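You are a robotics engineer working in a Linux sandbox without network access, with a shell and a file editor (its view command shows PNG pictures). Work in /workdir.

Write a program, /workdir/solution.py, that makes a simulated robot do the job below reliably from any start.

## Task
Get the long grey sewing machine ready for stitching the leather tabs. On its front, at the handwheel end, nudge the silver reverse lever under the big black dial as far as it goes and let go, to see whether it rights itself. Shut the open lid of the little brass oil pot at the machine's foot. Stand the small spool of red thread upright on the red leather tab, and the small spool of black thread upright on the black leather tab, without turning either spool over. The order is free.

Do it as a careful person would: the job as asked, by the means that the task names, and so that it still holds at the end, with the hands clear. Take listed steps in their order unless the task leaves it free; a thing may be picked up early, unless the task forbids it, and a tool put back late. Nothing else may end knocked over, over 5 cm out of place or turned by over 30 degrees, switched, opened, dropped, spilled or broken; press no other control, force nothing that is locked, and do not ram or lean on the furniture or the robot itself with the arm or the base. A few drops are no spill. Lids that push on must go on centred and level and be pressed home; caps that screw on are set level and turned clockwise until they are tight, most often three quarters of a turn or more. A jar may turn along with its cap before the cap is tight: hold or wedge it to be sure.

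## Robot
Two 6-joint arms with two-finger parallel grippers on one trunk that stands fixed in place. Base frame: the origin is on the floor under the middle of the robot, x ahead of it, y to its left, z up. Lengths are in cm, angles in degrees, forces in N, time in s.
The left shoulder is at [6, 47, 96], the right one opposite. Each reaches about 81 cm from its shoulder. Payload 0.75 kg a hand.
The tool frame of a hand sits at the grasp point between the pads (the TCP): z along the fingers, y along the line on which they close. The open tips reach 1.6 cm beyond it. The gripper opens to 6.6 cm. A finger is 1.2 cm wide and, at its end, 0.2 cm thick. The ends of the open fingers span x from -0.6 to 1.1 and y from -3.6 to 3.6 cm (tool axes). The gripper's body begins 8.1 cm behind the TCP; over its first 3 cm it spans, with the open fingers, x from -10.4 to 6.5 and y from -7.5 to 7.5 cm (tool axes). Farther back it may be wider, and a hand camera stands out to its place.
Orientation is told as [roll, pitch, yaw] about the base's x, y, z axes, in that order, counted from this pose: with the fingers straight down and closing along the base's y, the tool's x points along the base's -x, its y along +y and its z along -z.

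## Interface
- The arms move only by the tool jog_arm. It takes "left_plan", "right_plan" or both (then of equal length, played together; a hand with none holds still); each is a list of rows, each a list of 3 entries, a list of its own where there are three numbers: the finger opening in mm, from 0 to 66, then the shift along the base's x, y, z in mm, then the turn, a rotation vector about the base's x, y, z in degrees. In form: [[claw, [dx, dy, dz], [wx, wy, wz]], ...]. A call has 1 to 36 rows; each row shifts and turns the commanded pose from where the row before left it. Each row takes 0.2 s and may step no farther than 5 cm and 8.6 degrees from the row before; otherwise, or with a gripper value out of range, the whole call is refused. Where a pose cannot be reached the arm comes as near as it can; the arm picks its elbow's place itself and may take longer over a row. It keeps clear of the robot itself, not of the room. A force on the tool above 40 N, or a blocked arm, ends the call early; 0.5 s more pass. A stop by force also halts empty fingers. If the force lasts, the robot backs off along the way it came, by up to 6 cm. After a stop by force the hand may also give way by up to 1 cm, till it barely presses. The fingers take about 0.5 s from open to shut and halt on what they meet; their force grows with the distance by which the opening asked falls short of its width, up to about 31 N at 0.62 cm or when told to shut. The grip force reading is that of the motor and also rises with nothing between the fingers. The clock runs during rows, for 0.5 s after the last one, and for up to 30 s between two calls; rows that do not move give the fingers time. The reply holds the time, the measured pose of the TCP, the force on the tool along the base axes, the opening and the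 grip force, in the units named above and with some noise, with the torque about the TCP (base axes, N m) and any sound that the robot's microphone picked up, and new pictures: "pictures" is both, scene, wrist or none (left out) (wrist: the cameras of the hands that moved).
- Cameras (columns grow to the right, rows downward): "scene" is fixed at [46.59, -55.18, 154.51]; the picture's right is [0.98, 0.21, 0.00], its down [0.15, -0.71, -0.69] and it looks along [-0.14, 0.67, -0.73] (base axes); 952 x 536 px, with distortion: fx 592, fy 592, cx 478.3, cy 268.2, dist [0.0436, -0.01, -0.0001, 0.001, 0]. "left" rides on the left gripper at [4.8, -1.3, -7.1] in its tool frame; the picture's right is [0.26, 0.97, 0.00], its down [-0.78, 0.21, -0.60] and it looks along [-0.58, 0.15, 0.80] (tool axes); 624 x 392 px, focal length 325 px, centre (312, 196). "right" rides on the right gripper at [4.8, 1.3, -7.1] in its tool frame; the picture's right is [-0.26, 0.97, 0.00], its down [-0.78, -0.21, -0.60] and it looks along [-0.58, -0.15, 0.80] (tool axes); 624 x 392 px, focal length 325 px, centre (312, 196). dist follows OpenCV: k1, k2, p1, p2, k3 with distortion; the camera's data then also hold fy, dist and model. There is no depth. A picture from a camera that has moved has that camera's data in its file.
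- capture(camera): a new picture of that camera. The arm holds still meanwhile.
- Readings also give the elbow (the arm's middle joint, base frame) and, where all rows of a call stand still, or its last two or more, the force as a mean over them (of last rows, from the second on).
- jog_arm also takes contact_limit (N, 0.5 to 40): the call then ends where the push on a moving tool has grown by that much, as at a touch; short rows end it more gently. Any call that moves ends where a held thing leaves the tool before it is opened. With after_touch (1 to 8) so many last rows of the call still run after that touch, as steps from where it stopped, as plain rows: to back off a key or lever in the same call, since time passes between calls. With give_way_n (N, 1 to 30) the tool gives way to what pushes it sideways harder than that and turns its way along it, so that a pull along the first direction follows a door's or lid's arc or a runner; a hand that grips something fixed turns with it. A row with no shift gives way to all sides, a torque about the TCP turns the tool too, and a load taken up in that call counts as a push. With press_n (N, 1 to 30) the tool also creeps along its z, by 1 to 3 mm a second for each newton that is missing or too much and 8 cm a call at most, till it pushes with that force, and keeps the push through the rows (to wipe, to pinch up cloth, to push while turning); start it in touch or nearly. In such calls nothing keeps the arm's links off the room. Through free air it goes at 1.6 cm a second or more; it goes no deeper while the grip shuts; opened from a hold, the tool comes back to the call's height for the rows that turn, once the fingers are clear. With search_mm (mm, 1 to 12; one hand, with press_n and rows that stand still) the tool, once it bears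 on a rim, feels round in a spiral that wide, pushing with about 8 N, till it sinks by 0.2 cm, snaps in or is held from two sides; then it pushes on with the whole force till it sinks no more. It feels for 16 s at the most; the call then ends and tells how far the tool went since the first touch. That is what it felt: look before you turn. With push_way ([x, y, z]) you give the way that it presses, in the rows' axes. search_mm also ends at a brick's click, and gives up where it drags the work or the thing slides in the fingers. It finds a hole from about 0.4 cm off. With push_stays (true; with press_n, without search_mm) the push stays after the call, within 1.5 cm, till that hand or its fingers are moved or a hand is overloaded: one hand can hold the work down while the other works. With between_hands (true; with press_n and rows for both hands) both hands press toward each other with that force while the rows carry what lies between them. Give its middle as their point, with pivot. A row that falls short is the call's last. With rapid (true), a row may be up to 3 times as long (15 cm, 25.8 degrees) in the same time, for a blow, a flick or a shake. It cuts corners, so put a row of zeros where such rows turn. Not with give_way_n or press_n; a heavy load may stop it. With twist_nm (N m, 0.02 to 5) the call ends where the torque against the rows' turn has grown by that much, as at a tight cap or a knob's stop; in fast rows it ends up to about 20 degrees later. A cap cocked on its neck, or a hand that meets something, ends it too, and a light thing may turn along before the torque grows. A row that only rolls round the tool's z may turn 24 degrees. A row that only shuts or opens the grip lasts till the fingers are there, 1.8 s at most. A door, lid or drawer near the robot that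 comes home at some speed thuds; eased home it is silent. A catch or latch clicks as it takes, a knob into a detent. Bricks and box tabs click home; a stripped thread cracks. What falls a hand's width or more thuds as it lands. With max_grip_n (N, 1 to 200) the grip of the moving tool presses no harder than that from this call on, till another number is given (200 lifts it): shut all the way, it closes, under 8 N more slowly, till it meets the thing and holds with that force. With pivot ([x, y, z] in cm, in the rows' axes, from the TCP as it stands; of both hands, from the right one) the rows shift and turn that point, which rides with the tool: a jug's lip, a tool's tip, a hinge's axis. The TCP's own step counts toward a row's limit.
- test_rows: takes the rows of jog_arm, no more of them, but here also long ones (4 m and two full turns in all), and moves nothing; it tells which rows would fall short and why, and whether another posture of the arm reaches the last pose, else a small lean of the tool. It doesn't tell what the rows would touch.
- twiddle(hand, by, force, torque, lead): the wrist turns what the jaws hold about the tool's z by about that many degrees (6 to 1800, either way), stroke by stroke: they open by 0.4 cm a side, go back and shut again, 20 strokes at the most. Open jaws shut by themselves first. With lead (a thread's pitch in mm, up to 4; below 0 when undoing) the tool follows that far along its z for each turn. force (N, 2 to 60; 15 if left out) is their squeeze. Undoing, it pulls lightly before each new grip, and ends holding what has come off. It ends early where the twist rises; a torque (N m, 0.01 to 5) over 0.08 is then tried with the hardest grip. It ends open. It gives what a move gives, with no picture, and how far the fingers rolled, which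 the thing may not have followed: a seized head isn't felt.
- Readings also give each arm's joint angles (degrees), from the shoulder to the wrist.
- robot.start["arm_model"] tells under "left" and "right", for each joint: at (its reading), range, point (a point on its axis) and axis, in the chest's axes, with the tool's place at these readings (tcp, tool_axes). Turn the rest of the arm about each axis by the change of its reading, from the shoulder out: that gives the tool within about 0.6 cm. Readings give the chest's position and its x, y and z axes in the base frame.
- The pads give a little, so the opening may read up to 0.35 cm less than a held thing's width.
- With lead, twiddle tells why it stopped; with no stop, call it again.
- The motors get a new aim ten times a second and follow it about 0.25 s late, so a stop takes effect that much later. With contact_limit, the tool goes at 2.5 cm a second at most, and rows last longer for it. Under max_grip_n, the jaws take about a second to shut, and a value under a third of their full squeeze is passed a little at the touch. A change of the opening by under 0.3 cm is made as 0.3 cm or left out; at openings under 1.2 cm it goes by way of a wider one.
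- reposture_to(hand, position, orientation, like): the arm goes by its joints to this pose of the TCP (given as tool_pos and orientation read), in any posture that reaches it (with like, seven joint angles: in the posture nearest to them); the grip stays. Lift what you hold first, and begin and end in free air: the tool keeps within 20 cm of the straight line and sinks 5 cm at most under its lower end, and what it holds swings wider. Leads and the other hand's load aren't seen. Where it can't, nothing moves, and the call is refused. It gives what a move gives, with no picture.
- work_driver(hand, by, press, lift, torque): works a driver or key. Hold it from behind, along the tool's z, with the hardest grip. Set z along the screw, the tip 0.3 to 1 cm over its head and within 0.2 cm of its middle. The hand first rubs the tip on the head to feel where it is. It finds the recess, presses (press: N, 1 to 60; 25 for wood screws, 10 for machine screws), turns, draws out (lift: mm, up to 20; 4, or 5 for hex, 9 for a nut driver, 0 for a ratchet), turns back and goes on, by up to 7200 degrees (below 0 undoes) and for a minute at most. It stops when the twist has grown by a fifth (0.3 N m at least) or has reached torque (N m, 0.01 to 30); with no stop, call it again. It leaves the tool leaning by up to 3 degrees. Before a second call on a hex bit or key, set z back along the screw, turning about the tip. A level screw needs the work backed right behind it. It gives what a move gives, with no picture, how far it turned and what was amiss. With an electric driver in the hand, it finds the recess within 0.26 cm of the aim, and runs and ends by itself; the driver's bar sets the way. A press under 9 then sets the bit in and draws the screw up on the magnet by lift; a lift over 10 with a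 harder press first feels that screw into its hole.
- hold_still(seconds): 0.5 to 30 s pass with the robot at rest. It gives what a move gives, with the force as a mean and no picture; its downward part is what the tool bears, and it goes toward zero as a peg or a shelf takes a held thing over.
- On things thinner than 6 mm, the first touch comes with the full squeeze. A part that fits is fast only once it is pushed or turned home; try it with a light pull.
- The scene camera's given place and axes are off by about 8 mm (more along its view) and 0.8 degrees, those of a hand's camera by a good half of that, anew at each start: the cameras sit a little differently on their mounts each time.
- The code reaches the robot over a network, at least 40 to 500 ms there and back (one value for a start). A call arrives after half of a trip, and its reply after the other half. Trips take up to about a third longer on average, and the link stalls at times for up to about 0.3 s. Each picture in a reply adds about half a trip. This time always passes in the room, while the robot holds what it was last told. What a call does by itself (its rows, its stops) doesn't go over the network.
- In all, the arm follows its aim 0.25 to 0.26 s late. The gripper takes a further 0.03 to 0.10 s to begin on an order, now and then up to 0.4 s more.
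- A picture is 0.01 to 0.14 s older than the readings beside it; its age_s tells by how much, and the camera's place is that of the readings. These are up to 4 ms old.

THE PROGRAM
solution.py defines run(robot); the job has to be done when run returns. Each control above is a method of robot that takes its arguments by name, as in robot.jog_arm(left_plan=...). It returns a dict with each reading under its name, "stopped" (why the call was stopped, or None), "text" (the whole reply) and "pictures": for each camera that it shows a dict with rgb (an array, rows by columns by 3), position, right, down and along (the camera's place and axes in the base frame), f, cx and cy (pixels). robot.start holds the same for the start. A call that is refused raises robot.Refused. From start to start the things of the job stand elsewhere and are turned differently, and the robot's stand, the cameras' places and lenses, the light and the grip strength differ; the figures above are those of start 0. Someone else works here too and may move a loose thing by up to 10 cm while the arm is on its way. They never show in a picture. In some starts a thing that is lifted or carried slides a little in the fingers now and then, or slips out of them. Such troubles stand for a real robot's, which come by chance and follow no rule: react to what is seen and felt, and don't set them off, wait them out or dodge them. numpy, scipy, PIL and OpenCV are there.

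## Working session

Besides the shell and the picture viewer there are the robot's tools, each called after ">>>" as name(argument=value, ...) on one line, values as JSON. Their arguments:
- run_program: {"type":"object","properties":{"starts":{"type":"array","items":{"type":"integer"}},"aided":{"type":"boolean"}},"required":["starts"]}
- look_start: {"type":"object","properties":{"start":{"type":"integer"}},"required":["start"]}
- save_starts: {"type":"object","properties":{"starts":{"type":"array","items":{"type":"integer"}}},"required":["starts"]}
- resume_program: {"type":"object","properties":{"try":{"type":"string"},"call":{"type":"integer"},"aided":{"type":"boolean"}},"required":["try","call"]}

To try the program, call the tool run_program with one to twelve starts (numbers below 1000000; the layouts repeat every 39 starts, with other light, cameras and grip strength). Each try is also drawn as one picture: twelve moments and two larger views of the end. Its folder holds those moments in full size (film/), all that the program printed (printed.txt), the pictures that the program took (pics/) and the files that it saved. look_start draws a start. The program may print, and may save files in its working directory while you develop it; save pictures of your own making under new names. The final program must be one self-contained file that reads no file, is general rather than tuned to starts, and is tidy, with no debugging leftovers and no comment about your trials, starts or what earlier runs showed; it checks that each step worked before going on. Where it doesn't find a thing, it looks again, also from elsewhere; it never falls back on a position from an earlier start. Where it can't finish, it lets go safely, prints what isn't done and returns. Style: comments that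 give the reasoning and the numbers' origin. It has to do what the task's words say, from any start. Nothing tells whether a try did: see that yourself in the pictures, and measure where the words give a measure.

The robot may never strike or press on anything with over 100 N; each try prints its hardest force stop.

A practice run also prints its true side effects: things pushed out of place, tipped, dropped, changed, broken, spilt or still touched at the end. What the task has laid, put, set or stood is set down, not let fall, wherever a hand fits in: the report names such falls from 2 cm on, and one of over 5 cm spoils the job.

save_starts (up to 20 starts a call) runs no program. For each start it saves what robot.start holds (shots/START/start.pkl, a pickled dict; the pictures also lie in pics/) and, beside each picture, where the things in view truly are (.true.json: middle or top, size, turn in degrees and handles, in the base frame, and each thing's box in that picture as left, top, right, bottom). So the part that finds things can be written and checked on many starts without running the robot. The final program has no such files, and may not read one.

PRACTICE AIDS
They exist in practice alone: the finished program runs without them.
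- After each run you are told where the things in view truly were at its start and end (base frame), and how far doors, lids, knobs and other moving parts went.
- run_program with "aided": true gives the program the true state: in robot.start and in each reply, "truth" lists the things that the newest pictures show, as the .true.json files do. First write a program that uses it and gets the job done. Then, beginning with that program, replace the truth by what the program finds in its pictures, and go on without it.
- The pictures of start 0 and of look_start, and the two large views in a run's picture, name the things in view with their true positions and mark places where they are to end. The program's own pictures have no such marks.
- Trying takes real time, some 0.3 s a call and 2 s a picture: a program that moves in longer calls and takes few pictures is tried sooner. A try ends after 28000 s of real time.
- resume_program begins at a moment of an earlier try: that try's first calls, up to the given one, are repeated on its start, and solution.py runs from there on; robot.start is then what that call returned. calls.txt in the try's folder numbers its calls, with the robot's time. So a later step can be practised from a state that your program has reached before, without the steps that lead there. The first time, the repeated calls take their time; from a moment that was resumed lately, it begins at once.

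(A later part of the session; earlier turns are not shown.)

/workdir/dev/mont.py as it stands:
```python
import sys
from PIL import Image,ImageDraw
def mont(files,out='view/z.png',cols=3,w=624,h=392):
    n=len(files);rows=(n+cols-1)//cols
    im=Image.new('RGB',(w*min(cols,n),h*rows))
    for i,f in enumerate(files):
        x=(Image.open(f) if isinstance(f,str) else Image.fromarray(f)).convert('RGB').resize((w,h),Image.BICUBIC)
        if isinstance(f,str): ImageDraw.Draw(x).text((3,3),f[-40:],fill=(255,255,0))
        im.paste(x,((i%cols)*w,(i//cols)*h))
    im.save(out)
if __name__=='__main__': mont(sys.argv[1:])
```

View /workdir/start0/pics/000_scene.png

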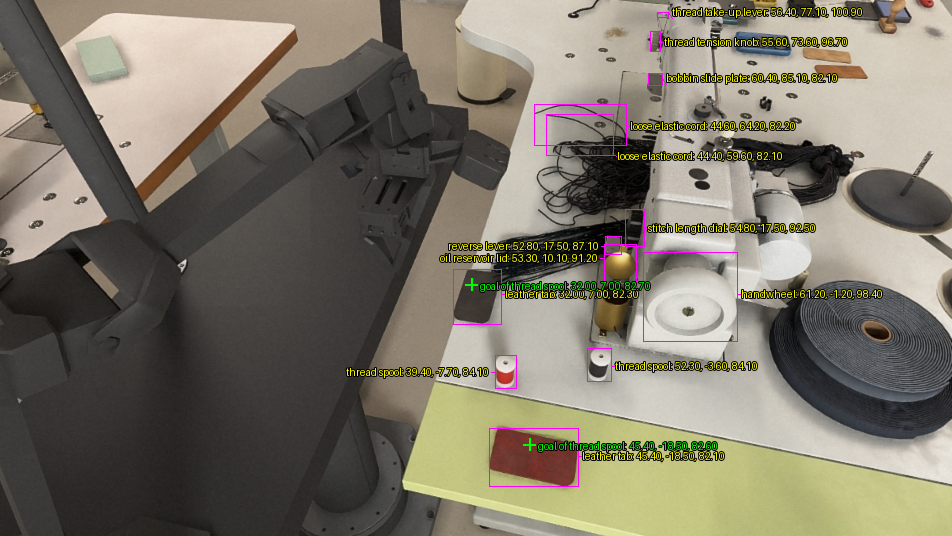

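```bash
cd /workdir; ls runs/005_start0 runs/005_start0/pics | head -80; python3 dev/mont.py $(ls runs/005_start0/pics/*left.png | awk 'NR%2==0' | head -12)
```

```text
runs/005_start0:
calls.txt
film
film.png
log.pkl
pics
printed.txt
solution.py

runs/005_start0/pics:
000_left.json
000_left.png
000_right.json
000_right.png
000_scene.json
000_scene.png
002_left.json
002_left.png
005_left.json
005_left.png
007_left.json
007_left.png
010_left.json
010_left.png
018_left.json
018_left.png
028_left.json
028_left.png
029_left.json
029_left.png
030_left.json
030_left.png
031_left.json
031_left.png
033_left.json
033_left.png
034_left.json
034_left.png
035_left.json
035_left.png
036_left.json
036_left.png
038_left.json
038_left.png
039_left.json
039_left.png
040_left.json
040_left.png
041_left.json
041_left.png
044_left.json
044_left.png
046_left.json
046_left.png
054_left.json
054_left.png
056_left.json
056_left.png
057_left.json
057_left.png
058_left.json
058_left.png
059_left.json
059_left.png
061_left.json
061_left.png
062_left.json
062_left.png
063_left.json
063_left.png
064_left.json
064_left.png
066_left.json
066_left.png
067_left.json
067_left.png
068_left.json
068_left.png
072_left.json
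072_left.png
```

View /workdir/view/z.png

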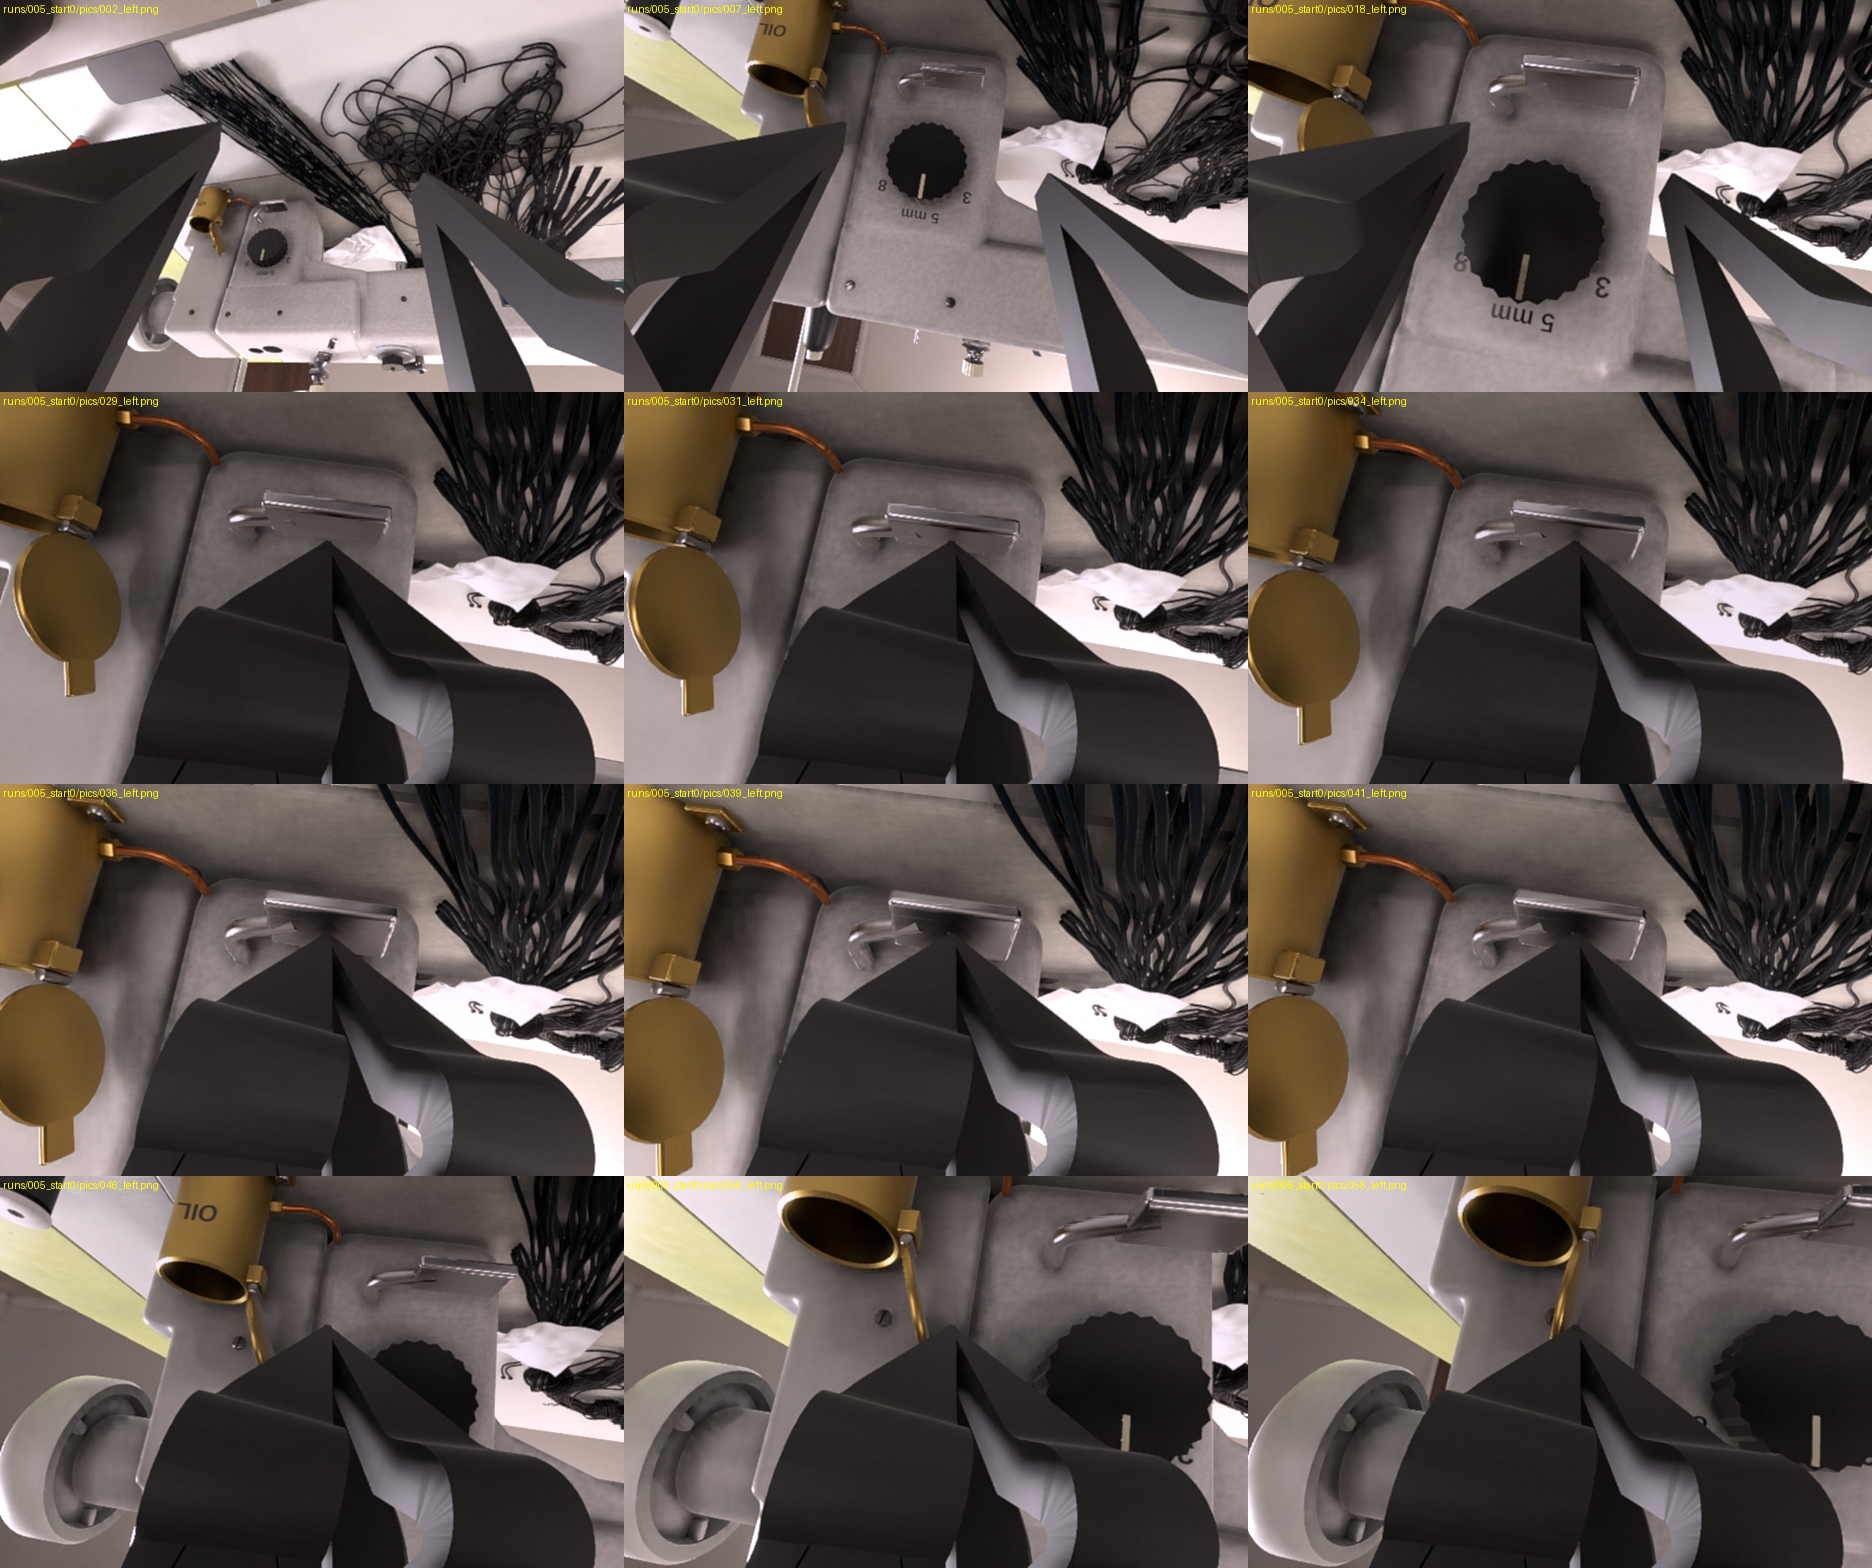

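```bash
cd /workdir; cat runs/005_start0/printed.txt | cut -c1-220 | tail -100
```

```text
  jog left t 10.5 tcp [42.5, 19.14, 97.42] lag [0.33, -0.13, 0.02] F [-9.8, 9.2, 0.1] w 6.59   rev=-0.0 oil=110.0
  jog left t 11.5 tcp [42.54, 19.14, 97.44] lag [0.29, -0.13, 0.0] F [-9.5, 8.5, 0.1] w 6.59   rev=-0.0 oil=110.0
M [0.72, -0.54, 0.73] [0.3, -0.6, 1.37] [0.73, 1.0] [0.79, 0.81]
  jog left t 12.9 tcp [44.65, 16.33, 95.68] lag [0.37, -0.23, 0.05] F [-9.8, 9.7, -0.5] w 6.59   rev=-0.0 oil=110.0
  jog left t 13.8 tcp [44.67, 16.3, 95.71] lag [0.35, -0.2, 0.02] F [-8.9, 9.5, -0.1] w 6.59   rev=-0.0 oil=110.0
M [0.32, -0.6, 0.67] [-0.31, -0.07, -0.34] [0.75, 1.0] [0.67, 0.92]
  jog left t 15.9 tcp [50.38, 18.34, 91.97] lag [0.48, -0.21, 0.03] F [-10.4, 7.6, 2.8] w 6.59   rev=-0.0 oil=110.0
  jog left t 17.2 tcp [50.86, 17.97, 92.0] lag [0.49, -0.06, 0.03] F [-11.7, 8.1, 0.5] w 6.59   rev=-0.0 oil=110.0
  jog left t 18.1 tcp [50.95, 18.06, 92.01] lag [0.4, 0.01, 0.03] F [-7.8, 5.4, 1.5] w 6.59   rev=-0.0 oil=110.0
  jog left t 19.1 tcp [50.99, 18.11, 92.01] lag [0.28, 0.02, 0.02] F [-2.5, 1.0, 2.7] w 6.59   rev=-0.0 oil=110.0
  jog left t 20.0 tcp [50.98, 18.12, 91.98] lag [0.16, 0.03, 0.04] F [4.9, -4.2, 3.3] w 6.59   rev=-0.0 oil=110.0
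  jog left t 21.0 tcp [50.98, 18.15, 91.96] lag [0.05, 0.0, 0.08] F [4.4, -4.1, 2.5] w 6.59   rev=-0.0 oil=110.0
  jog left t 21.9 tcp [50.97, 18.2, 91.92] lag [0.06, -0.05, 0.12] F [3.8, -3.0, 1.5] w 6.59   rev=-0.0 oil=110.0
M [-0.09, -0.72, 0.35] [-0.08, 0.33, -0.33] [0.38, 1.0] [0.67, 0.75]
  jog left t 23.3 tcp [50.91, 18.27, 91.85] lag [0.12, -0.12, 0.19] F [2.1, 0.2, 0.4] w 0.0   rev=-0.0 oil=110.0
  jog left t 24.7 tcp [51.27, 18.03, 90.6] lag [0.19, -0.02, -0.43] F [0.3, -1.2, 6.4] w 0.0   rev=-0.0 oil=110.0
  jog left t 26.0 tcp [51.33, 17.96, 90.11] lag [0.31, 0.02, -0.36] F [-2.5, 0.2, 6.0] w 0.0   rev=-0.0 oil=110.0
  jog left t 27.0 tcp [51.48, 18.08, 90.1] lag [0.29, -0.05, -0.29] F [-4.2, 1.6, 3.7] w 0.0   rev=-0.0 oil=110.0
  jog left t 27.9 tcp [51.46, 18.08, 90.01] lag [0.28, -0.12, -0.12] F [-7.5, 5.9, 2.6] w 0.0   rev=-0.0 oil=110.0
  jog left t 28.9 tcp [51.43, 18.07, 89.97] lag [0.31, -0.18, 0.08] F [-6.6, 8.0, 1.9] w 0.0   rev=-0.0 oil=110.0
  jog left t 29.9 tcp [51.35, 18.05, 89.97] lag [0.41, -0.23, 0.29] F [-10.2, 9.2, 1.0] w 0.0   rev=-0.0 oil=110.0
  jog left t 30.8 tcp [51.37, 18.03, 89.98] lag [0.39, -0.21, 0.28] F [-8.5, 8.0, 0.9] w 0.0   rev=-0.0 oil=110.0
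  jog left t 32.1 tcp [51.53, 18.01, 89.99] lag [0.23, -0.19, -0.23] F [-3.2, 3.0, 5.2] w 0.0   rev=-0.0 oil=110.0
tip [-0.81, 11.89, 6.27]
  jog left t 33.4 tcp [51.59, 17.94, 89.51] lag [0.17, -0.12, -0.25] F [-2.6, 2.6, 5.5] w 0.0   rev=-0.0 oil=110.0
tip [-0.75, 11.82, 5.79]
  jog left t 34.6 tcp [51.72, 17.85, 89.44] lag [0.04, -0.03, -0.68] F [1.2, -1.0, 7.4] w 0.0   rev=0.8 oil=110.0
tip [-0.61, 11.72, 5.73]
  jog left t 35.8 tcp [51.74, 17.82, 89.04] lag [0.02, 0.0, -0.78] F [0.7, -0.5, 8.4] w 0.0   rev=4.7 oil=110.0
tip [-0.59, 11.69, 5.33]
  jog left t 37.2 tcp [51.77, 17.78, 88.57] lag [-0.01, 0.04, -0.81] F [1.3, -1.7, 7.8] w 0.0   rev=9.1 oil=110.0
tip [-0.55, 11.65, 4.86]
  jog left t 38.4 tcp [51.82, 17.77, 88.15] lag [-0.06, 0.05, -0.89] F [0.6, -1.3, 8.2] w 0.0   rev=13.2 oil=110.0
tip [-0.5, 11.64, 4.44]
  jog left t 39.7 tcp [51.88, 17.76, 87.8] lag [-0.12, 0.06, -1.04] F [0.8, -1.2, 10.1] w 0.0   rev=16.9 oil=110.0
tip [-0.44, 11.63, 4.1]
  jog left t 41.0 tcp [51.92, 17.74, 87.51] lag [-0.16, 0.08, -1.25] F [2.3, -2.0, 9.4] w 0.0   rev=19.8 oil=110.0
tip [-0.39, 11.61, 3.81]
  jog left t 42.2 tcp [51.95, 17.74, 87.25] lag [-0.19, 0.08, -1.49] F [-0.9, -0.3, 11.8] w 0.0   rev=22.0 oil=110.0
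tip [-0.36, 11.6, 3.56]
  jog left t 43.4 tcp [51.97, 17.72, 87.24] lag [-0.21, 0.1, -1.98] F [-8.0, 4.0, 18.3] w 0.0   rev=22.0 oil=110.0
tip [-0.33, 11.58, 3.55]
  jog left t 44.7 tcp [52.0, 17.66, 87.26] lag [-0.24, 0.16, -2.5] F [-15.6, 6.9, 23.6] w 0.0   rev=22.0 oil=110.0
tip [-0.29, 11.52, 3.58]
  jog left t 47.9 tcp [50.17, 18.23, 89.93] lag [0.29, -0.22, 1.74] F [8.1, -5.3, -7.9] w 0.0   rev=-0.0 oil=110.0
  jog left t 48.9 tcp [50.17, 18.22, 89.95] lag [0.29, -0.21, 1.72] F [7.7, -6.8, -8.4] w 0.0   rev=-0.0 oil=110.0
  jog left t 50.9 tcp [48.0, 12.79, 93.54] lag [0.36, -0.44, 1.18] F [-3.9, 6.5, -4.7] w 0.0   rev=-0.0 oil=110.0
  jog left t 51.9 tcp [48.06, 12.69, 93.68] lag [0.3, -0.34, 1.04] F [-5.5, 6.6, -4.0] w 0.0   rev=-0.0 oil=110.0
  jog left t 53.8 tcp [51.61, 12.58, 93.8] lag [0.45, -0.23, 0.22] F [-11.9, 9.6, 0.9] w 0.0   rev=-0.0 oil=110.0
  jog left t 54.9 tcp [52.07, 12.23, 94.14] lag [0.43, -0.12, 0.11] F [-12.3, 11.8, -1.2] w 0.0   rev=-0.0 oil=110.0
  jog left t 55.8 tcp [52.18, 12.29, 94.11] lag [0.31, -0.06, 0.02] F [-3.7, 2.0, 3.7] w 0.0   rev=-0.0 oil=110.0
  jog left t 56.8 tcp [52.22, 12.3, 94.04] lag [0.14, -0.01, 0.01] F [2.8, -3.1, 3.9] w 0.0   rev=-0.0 oil=110.0
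  jog left t 57.7 tcp [52.12, 12.41, 93.9] lag [0.08, -0.07, 0.13] F [4.0, -4.5, 4.5] w 0.0   rev=-0.0 oil=110.0
  jog left t 58.7 tcp [52.1, 12.44, 93.79] lag [0.03, -0.17, 0.37] F [-0.5, 1.5, 1.5] w 0.0   rev=-0.0 oil=110.0
  jog left t 59.6 tcp [52.09, 12.43, 93.78] lag [0.04, -0.16, 0.38] F [0.0, 0.9, 1.0] w 0.0   rev=-0.0 oil=110.0
  jog left t 61.5 tcp [51.79, 10.78, 93.77] lag [0.27, -0.38, 0.18] F [-11.7, 14.4, 1.0] w 0.0   rev=-0.0 oil=109.6
tip 115 [-0.56, 4.66, 10.05]
  jog left t 62.9 tcp [51.84, 9.8, 94.05] lag [0.22, -0.4, 0.21] F [-12.1, 14.3, -0.6] w 0.0   rev=-0.0 oil=97.4
tip 100 [-0.5, 3.69, 10.33]
  jog left t 64.4 tcp [51.84, 8.74, 94.09] lag [0.22, -0.38, 0.22] F [-11.9, 14.2, -0.4] w 0.0   rev=-0.0 oil=84.5
tip 85 [-0.5, 2.62, 10.37]
  jog left t 65.8 tcp [51.85, 7.7, 93.88] lag [0.21, -0.36, 0.2] F [-11.7, 15.2, -0.5] w 0.0   rev=-0.0 oil=69.7
tip 70 [-0.49, 1.59, 10.16]
  jog left t 67.3 tcp [51.81, 6.75, 93.34] lag [0.25, -0.34, 0.26] F [-11.6, 15.9, 0.4] w 0.0   rev=-0.0 oil=50.5
tip 55 [-0.54, 0.64, 9.61]
  jog left t 68.7 tcp [51.8, 5.92, 92.54] lag [0.26, -0.28, 0.36] F [-9.8, 14.8, -0.1] w 0.0   rev=-0.0 oil=30.5
tip 40 [-0.55, -0.19, 8.81]
  jog left t 70.2 tcp [51.83, 5.48, 91.61] lag [0.23, -0.4, 0.4] F [-10.5, 14.2, 1.7] w 0.0   rev=-0.0 oil=12.5
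tip 25 [-0.52, -0.62, 7.88]
  jog left t 71.6 tcp [51.83, 5.16, 90.89] lag [0.23, -0.39, 0.13] F [-12.0, 15.0, 2.8] w 0.0   rev=-0.0 oil=-0.0
tip 10 [-0.52, -0.95, 7.17]
  jog left t 72.8 tcp [51.96, 4.94, 90.87] lag [0.1, -0.23, -0.55] F [-7.8, 10.4, 8.0] w 0.0   rev=-0.0 oil=-0.0
tip 0 [-0.37, -1.18, 7.16]
  jog left t 74.1 tcp [52.11, 4.76, 90.85] lag [-0.05, -0.05, -1.22] F [-2.9, 1.4, 11.3] w 0.0   rev=-0.0 oil=-0.0
tip -10 [-0.21, -1.37, 7.15]
  jog left t 75.3 tcp [52.24, 4.62, 90.87] lag [-0.18, 0.09, -1.91] F [-1.7, -0.1, 15.6] w 0.0   rev=-0.0 oil=-0.0
tip -20 [-0.06, -1.53, 7.18]
time_s: 75.3
left_tool_pos: [52.24, 4.62, 90.87]
left_orientation: [3.9, -46.0, -18.7]
left_wrist_force: [-1.7, -0.1, 15.6]
left_torque: [0.21, 0.19, 0.25]
left_gripper_width: 0.0
left_finger_force: 24.1
left_joint angles: [50.5, 37.4, 0.0, 75.2, -46.0, 37.3, 63.5]
left_elbow: [20.61, 29.3, 116.2]
right_tool_pos: [27.22, -10.17, 109.92]
right_orientation: [-0.5, 0.1, 0.2]
right_wrist_force: [0.1, -0.1, -0.4]
right_torque: [-0.01, 0.03, 0.0]
right_gripper_width: 6.61
right_finger_force: 0.0
right_joint angles: [60.1, 14.7, 0.0, 63.0, -0.1, 102.8, 59.9]
right_elbow: [12.71, -35.41, 123.49]
left joints allow a turn about the tool's z of: [240.0, -110.0]
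chest position: [-0.03, 0.0, 96.01]
chest axes: [[1.0, 0.0, 0.0003], [0.0, 1.0, -0.0001], [-0.0003, 0.0001, 1.0]]
  jog left t 77.7 tcp [49.17, 4.77, 92.35] lag [0.07, -0.15, 2.52] F [11.0, -12.2, -5.5] w 0.0   rev=-0.0 oil=-0.0
  jog left t 79.7 tcp [43.91, 15.83, 93.95] lag [0.3, 0.09, 1.4] F [9.2, -12.6, -2.9] w 6.59   rev=-0.0 oil=-0.0
  jog left t 80.6 tcp [43.91, 15.83, 93.96] lag [0.3, 0.09, 1.39] F [8.1, -12.3, -2.4] w 6.59   rev=-0.0 oil=-0.0
```

```bash
cd /workdir; cat > dev/lay.py <<'E'
import json,pickle,numpy as np
def layout(s):
    T=json.load(open(f'shots/{s}/pics/000_scene.true.json'))['things']
    return T
if __name__=='__main__':
    T=layout(0)
    for x in T: print(json.dumps(x)[:330])
    for s in range(26):
        T=layout(s);d=pickle.load(open(f'shots/{s}/start.pkl','rb'))
        lv=[x for x in T if x['name']=='reverse lever'][0];o=np.array(lv['pivot'])-[4.7,8.36,5]
        lid=[x for x in T if x['name']=='oil reservoir lid']
        f=lambda x:np.round(np.array(x.get('middle',x.get('top')))[:2]-o[:2],0).astype(int).tolist()
        print(s,o.round(1)[:2],'lid',lid and lid[0]['now'],'sp',[f(x) for x in T if x['name']=='thread spool'],'tab',[f(x) for x in T if x['name']=='leather tab'],'cam',np.round(d['pictures']['scene']['position']).astype(int),'L',np.round(d['left_tool_pos']).astype(int),'R',np.round(d['right_tool_pos']).astype(int))
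E
python3 dev/lay.py; python3 - <<'E'
import pickle,json
d=pickle.load(open('/workdir/shots/0/start.pkl','rb'))
print(json.dumps(d['arm_model'])[:2500])
print([k for k in d])
E
```

```text
{"name": "reverse lever", "centre": [52.8, 17.5, 87.1], "handles": [[52.2, 18.5, 87.5]], "moves": "turns", "axis": [0.0, -1.0, 0.0], "pivot": [58.0, 15.0, 87.0], "now": -0.0, "shut_open": [0.0, 22.0], "box": [605, 236, 621, 254]}
{"name": "oil reservoir lid", "centre": [53.3, 10.1, 91.2], "handles": [[53.3, 11.1, 93.9]], "moves": "turns", "axis": [-1.0, 0.0, 0.0], "pivot": [53.3, 9.2, 88.6], "now": 110.0, "shut_open": [0.0, 110.0], "box": [604, 244, 636, 283]}
{"name": "thread spool", "centre": [39.4, -7.7, 84.1], "size": [2.8, 2.8, 4.3], "yaw": 25.0, "tilt": 0, "foot_top_z": [82.0, 86.3], "box": [495, 355, 516, 388]}
{"name": "leather tab", "centre": [45.4, -18.5, 82.1], "size": [6.0, 11.0, 0.3], "yaw": -90.0, "tilt": 0, "foot_top_z": [82.0, 82.3], "box": [489, 428, 578, 486]}
{"name": "thread spool", "centre": [52.3, -3.6, 84.1], "size": [2.8, 2.8, 4.3], "yaw": 166.0, "tilt": 0, "foot_top_z": [82.0, 86.3], "box": [587, 348, 611, 381]}
{"name": "leather tab", "centre": [32.0, 7.0, 82.3], "size": [6.0, 11.0, 0.3], "yaw": -180.0, "tilt": 2, "foot_top_z": [82.0, 82.6], "box": [453, 269, 501, 324]}
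{"name": "thread take-up lever", "centre": [56.4, 77.1, 100.9], "moves": "turns", "axis": [0.0, -1.0, 0.0], "pivot": [59.5, 77.1, 99.8], "now": 0.0, "shut_open": [0.0, 45.0], "box": [657, 12, 668, 17]}
{"name": "thread tension knob", "centre": [55.6, 73.6, 96.7], "handles": [[55.6, 73.6, 96.7]], "moves": "turns", "axis": [1.0, 0.0, 0.0], "pivot": [56.3, 73.6, 96.7], "now": 120.0, "shut_open": [0.0, 240.0], "box": [650, 31, 660, 51]}
{"name": "loose elastic cord", "centre": [44.6, 64.2, 82.2], "corners": [[32.3, 63.5, 82.1], [52.5, 54.3, 82.3], [52.5, 60.6, 82.3], [38.5, 68.7, 82.1]], "top_z": 82.3, "box": [534, 104, 626, 145]}
{"name": "loose elastic cord", "centre": [44.4, 59.6, 82.1], "corners": [[35.0, 63.7, 82.1], [50.6, 51.4, 82.2], [50.6, 51.4, 82.2], [35.0, 63.7, 82.1]], "top_z": 82.2, "box": [546, 114, 613, 155]}
{"name": "handwheel", "centre": [61.2, -1.2, 98.4], "handles": [[61.2, -2.5, 98.4]], "moves": "turns", "axis": [0.0, 1.0, 0.0], "pivot": [61.2, -0.9, 98.4], "now": 0.0, "shut_open": [0.0, 360.0], "box": [643, 252, 737, 341]}
{"name": "presser foot", "centre": [63.1, 81.6, 85.8], "moves": "slides", "axis": [0.0, 0.0, 1.0], "now": 0.79, "shut_open": [0.0, 1.1]}
{"name": "bobbin slide plate", "centre": [60.4, 85.1, 82.1], "handles": [[60.4, 87.0, 82.2]], "moves": "slides", "axis": [0.0, 1.0, 0.0], "now": 0.0, "shut_open": [0.0, 5.0], "box": [648, 73, 662, 85]}
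{"name": "stitch length dial", "centre": [54.8, 17.5, 92.5], "handles": [[54.8, 17.5, 92.5]], "moves": "turns", "axis": [1.0, 0.0, 0.0], "pivot": [55.7, 17.5, 92.5], "now": 60.0, "shut_open": [0.0, 120.0], "box": [625, 209, 644, 246]}
{"left": {"at": [-47.48, 2.94, 0.0, 81.23, -0.21, 97.99, -47.41], "range": [[-175.0, 175.0], [-104.0, 70.0], [0.0, 0.0], [2.0, 178.0], [-175.0, 175.0], [-105.0, 126.0], [-175.0, 175.0]], "point": [[6.0, 47.0, -4.8], [6.0, 47.0, 0.0], [6.0, 47.0, 0.0], [11.06, 52.52, 29.65], [24.51, 67.18, 31.69], [31.23, 74.51, 32.7], [30.94, 74.25, 22.23]], "axis": [[0.0, 0.0, -1.0], [-0.737, 0.6759, 0.0], [0.0, 0.0, 0.0], [-0.737, 0.6759, 0.0], [-0.6724, -0.7332, -0.1015], [-0.7372, 0.6756, 0.0036], [0.0282, 0.0254, 0.9993]], "slides": [false, false, false, false, false, false, false], "tcp": [30.68, 74.01, 12.74], "tool_axes": [[-0.9996, -0.002, 0.0274], [-0.0027, 0.9997, -0.0253], [-0.0274, -0.0254, -0.9993]]}, "right": {"at": [60.07, 14.85, 0.0, 62.7, 0.01, 103.15, 59.87], "range": [[-175.0, 175.0], [-104.0, 70.0], [0.0, 0.0], [2.0, 178.0], [-175.0, 175.0], [-105.0, 126.0], [-175.0, 175.0]], "point": [[6.0, -47.0, -4.81], [6.0, -47.0, 0.0], [6.0, -47.0, 0.0], [12.71, -35.35, 27.47], [22.45, -18.43, 31.79], [27.33, -9.96, 33.94], [27.26, -10.07, 23.47]], "axis": [[0.0, 0.0, 1.0], [-0.8666, 0.499, 0.0], [0.0, 0.0, 0.0], [-0.8666, 0.499, 0.0], [0.4872, 0.8462, 0.2157], [-0.8666, 0.499, 0.0001], [-0.0062, -0.0105, -0.9999]], "slides": [false, false, false, false, false, false, false], "tcp": [27.21, -10.17, 13.97], "tool_axes": [[-1.0, -0.0026, 0.0054], [-0.0027, 0.9999, -0.0105], [-0.0054, -0.0105, -0.9999]]}}
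['stopped', 'text', 'time_s', 'left_tool_pos', 'left_orientation', 'left_wrist_force', 'left_torque', 'left_gripper_width', 'left_finger_force', 'left_joint angles', 'left_elbow', 'right_tool_pos', 'right_orientation', 'right_wrist_force', 'right_torque', 'right_gripper_width', 'right_finger_force', 'right_joint angles', 'right_elbow', 'chest position', 'chest axes', 'pictures', 'arm_model']Traceback (most recent call last):
  File "/workdir/dev/lay.py", line 13, in <module>
    print(s,o.round(1)[:2],'lid',lid and lid[0]['now'],'sp',[f(x) for x in T if x['name']=='thread spool'],'tab',[f(x) for x in T if x['name']=='leather tab'],'cam',np.round(d['pictures']['scene']['position']).astype(int),'L',np.round(d['left_tool_pos']).astype(int),'R',np.round(d['right_tool_pos']).astype(int))
                                                             ~^^^
  File "/workdir/dev/lay.py", line 12, in <lambda>
    f=lambda x:np.round(np.array(x.get('middle',x.get('top')))[:2]-o[:2],0).astype(int).tolist()
                        ~~~~~~~~~~~~~~~~~~~~~~~~~~~~~~~~~~~~~~^^^^
IndexError: too many indices for array: array is 0-dimensional, but 1 were indexed
```

```bash
cd /workdir; sed -i "s/x.get('middle',x.get('top'))/x['centre']/" dev/lay.py; python3 dev/lay.py | tail -26; python3 dev/mont.py $(for s in 1 5 6 9 10 18 22 3 14; do echo shots/$s/pics/000_scene.png; done)
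```

```text
0 [53.3  6.6] lid 110.0 sp [[-14, -14], [-1, -10]] tab [[-8, -25], [-21, 0]] cam [ 47 -55 155] L [ 31  74 109] R [ 27 -10 110]
1 [63.3  6.6] lid 110.0 sp [[-11, -14], [-16, 0]] tab [[-13, -27], [-21, 0]] cam [ 79 -36 169] L [ 31  74 109] R [ 27 -11 110]
2 [58.3  6.6] lid 110.0 sp [[-2, -29], [-4, -19]] tab [[-20, -23], [-21, 0]] cam [ 57 -72 188] L [ 31  17 110] R [ 28  -9 110]
3 [53.3  6.6] lid 110.0 sp [[-13, -19], [-10, -14]] tab [[-4, -25], [-21, 0]] cam [ 27 -90 176] L [ 31  18 114] R [ 27 -10 110]
4 [53.3 11.6] lid 110.0 sp [[-6, -26], [-7, -13]] tab [[-20, -16], [-21, 0]] cam [ 65  49 154] L [ 28  22 116] R [ 28  -6 110]
5 [53.3 11.6] lid 110.0 sp [[6, -15], [-9, -5]] tab [[-18, -28], [-21, 0]] cam [ 64 -25 177] L [ 28  76 109] R [ 28  -8 110]
6 [53.3 -3.4] lid 110.0 sp [[-18, -12], [-5, -2]] tab [[-15, -24], [-21, 0]] cam [ 65 -60 149] L [ 35  69 109] R [ 26 -12 110]
7 [53.3 -3.4] lid 110.0 sp [[3, -19], [-14, -13]] tab [[-16, -23], [-21, 0]] cam [ 31 -68 150] L [ 28   8 110] R [ 32 -16 110]
8 [53.3  1.6] lid 110.0 sp [[-7, -15], [-6, -8]] tab [[-17, -23], [-21, 0]] cam [ 67 -40 159] L [ 28   8 110] R [ 28  -9 110]
9 [53.3 -3.4] lid 110.0 sp [[-1, -9], [-3, -14]] tab [[-20, -14], [-21, 0]] cam [-21 106 185] L [ 35  69 109] R [ 30 -19 110]
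10 [53.3  6.6] lid 110.0 sp [[3, -11], [-17, -12]] tab [[-14, -23], [-21, 0]] cam [ 77 -39 207] L [ 30  74 109] R [ 28  -6 110]
11 [58.3 11.6] lid 110.0 sp [[-2, -14], [-4, -19]] tab [[-16, -16], [-21, 0]] cam [ 72  68 173] L [ 22  68 112] R [ 29  -5 110]
12 [63.3  6.6] lid 110.0 sp [[-1, -19], [-8, -12]] tab [[-18, -26], [-21, 0]] cam [ 77 -23 178] L [ 31  73 109] R [ 28  -8 110]
13 [53.3  6.6] lid 110.0 sp [[-18, -28], [-11, -11]] tab [[-19, -16], [-21, 0]] cam [ 30  64 143] L [ 26  13 114] R [ 28  -7 110]
14 [53.3  6.6] lid 110.0 sp [[1, -23], [-8, -1]] tab [[-13, -14], [-21, 0]] cam [ 51  62 144] L [ 30  19 110] R [ 27 -11 110]
15 [53.3  6.6] lid 110.0 sp [[-3, -18], [-13, -12]] tab [[-11, -22], [-21, 0]] cam [ 53  59 145] L [ 27  12 110] R [ 27 -11 110]
16 [53.3  6.6] lid 110.0 sp [[-3, -26], [-18, -8]] tab [[-15, -24], [-21, 0]] cam [ 47  95 167] L [ 31  73 109] R [ 27 -10 110]
17 [53.3  6.6] lid 110.0 sp [[-5, -25], [-5, -12]] tab [[-14, -28], [-21, 0]] cam [ 60  41 159] L [ 31  18 110] R [ 27 -10 110]
18 [53.3  6.6] lid 110.0 sp [[-21, -17], [0, -6]] tab [[-19, -26], [-21, 0]] cam [ 62  50 149] L [ 30  19 110] R [ 27  -9 110]
19 [53.3 11.6] lid 110.0 sp [[-20, -17], [-18, -9]] tab [[-18, -26], [-21, 0]] cam [ 28 -58 147] L [ 36  27 110] R [ 29  -4 110]
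20 [53.3 -3.4] lid 110.0 sp [[1, -15], [-13, -24]] tab [[-19, -17], [-21, 0]] cam [-49 -43 182] L [ 36  68 108] R [ 29 -20 115]
21 [53.3  6.6] lid 110.0 sp [[-13, -28], [-12, -21]] tab [[-19, -26], [-21, 0]] cam [  1 -99 156] L [ 31  18 110] R [ 28  -9 110]
22 [53.3  6.6] lid 110.0 sp [[-8, -28], [-8, 0]] tab [[-8, -19], [-21, 0]] cam [ 56 -41 164] L [ 31  18 110] R [ 28  -8 112]
23 [53.3 -3.4] lid 110.0 sp [[-11, -26], [-8, -6]] tab [[-18, -15], [-21, 0]] cam [ 22 -71 146] L [ 28   7 110] R [ 31 -18 110]
24 [53.3  1.6] lid 110.0 sp [[-15, -29], [-1, -15]] tab [[-19, -12], [-21, 0]] cam [ 68 -37 167] L [ 26  65 112] R [ 26 -12 110]
25 [58.3  1.6] lid 110.0 sp [[0, -24], [-5, -13]] tab [[-14, -9], [-21, 0]] cam [ 59  59 142] L [ 31  17 110] R [ 27 -11 110]
```

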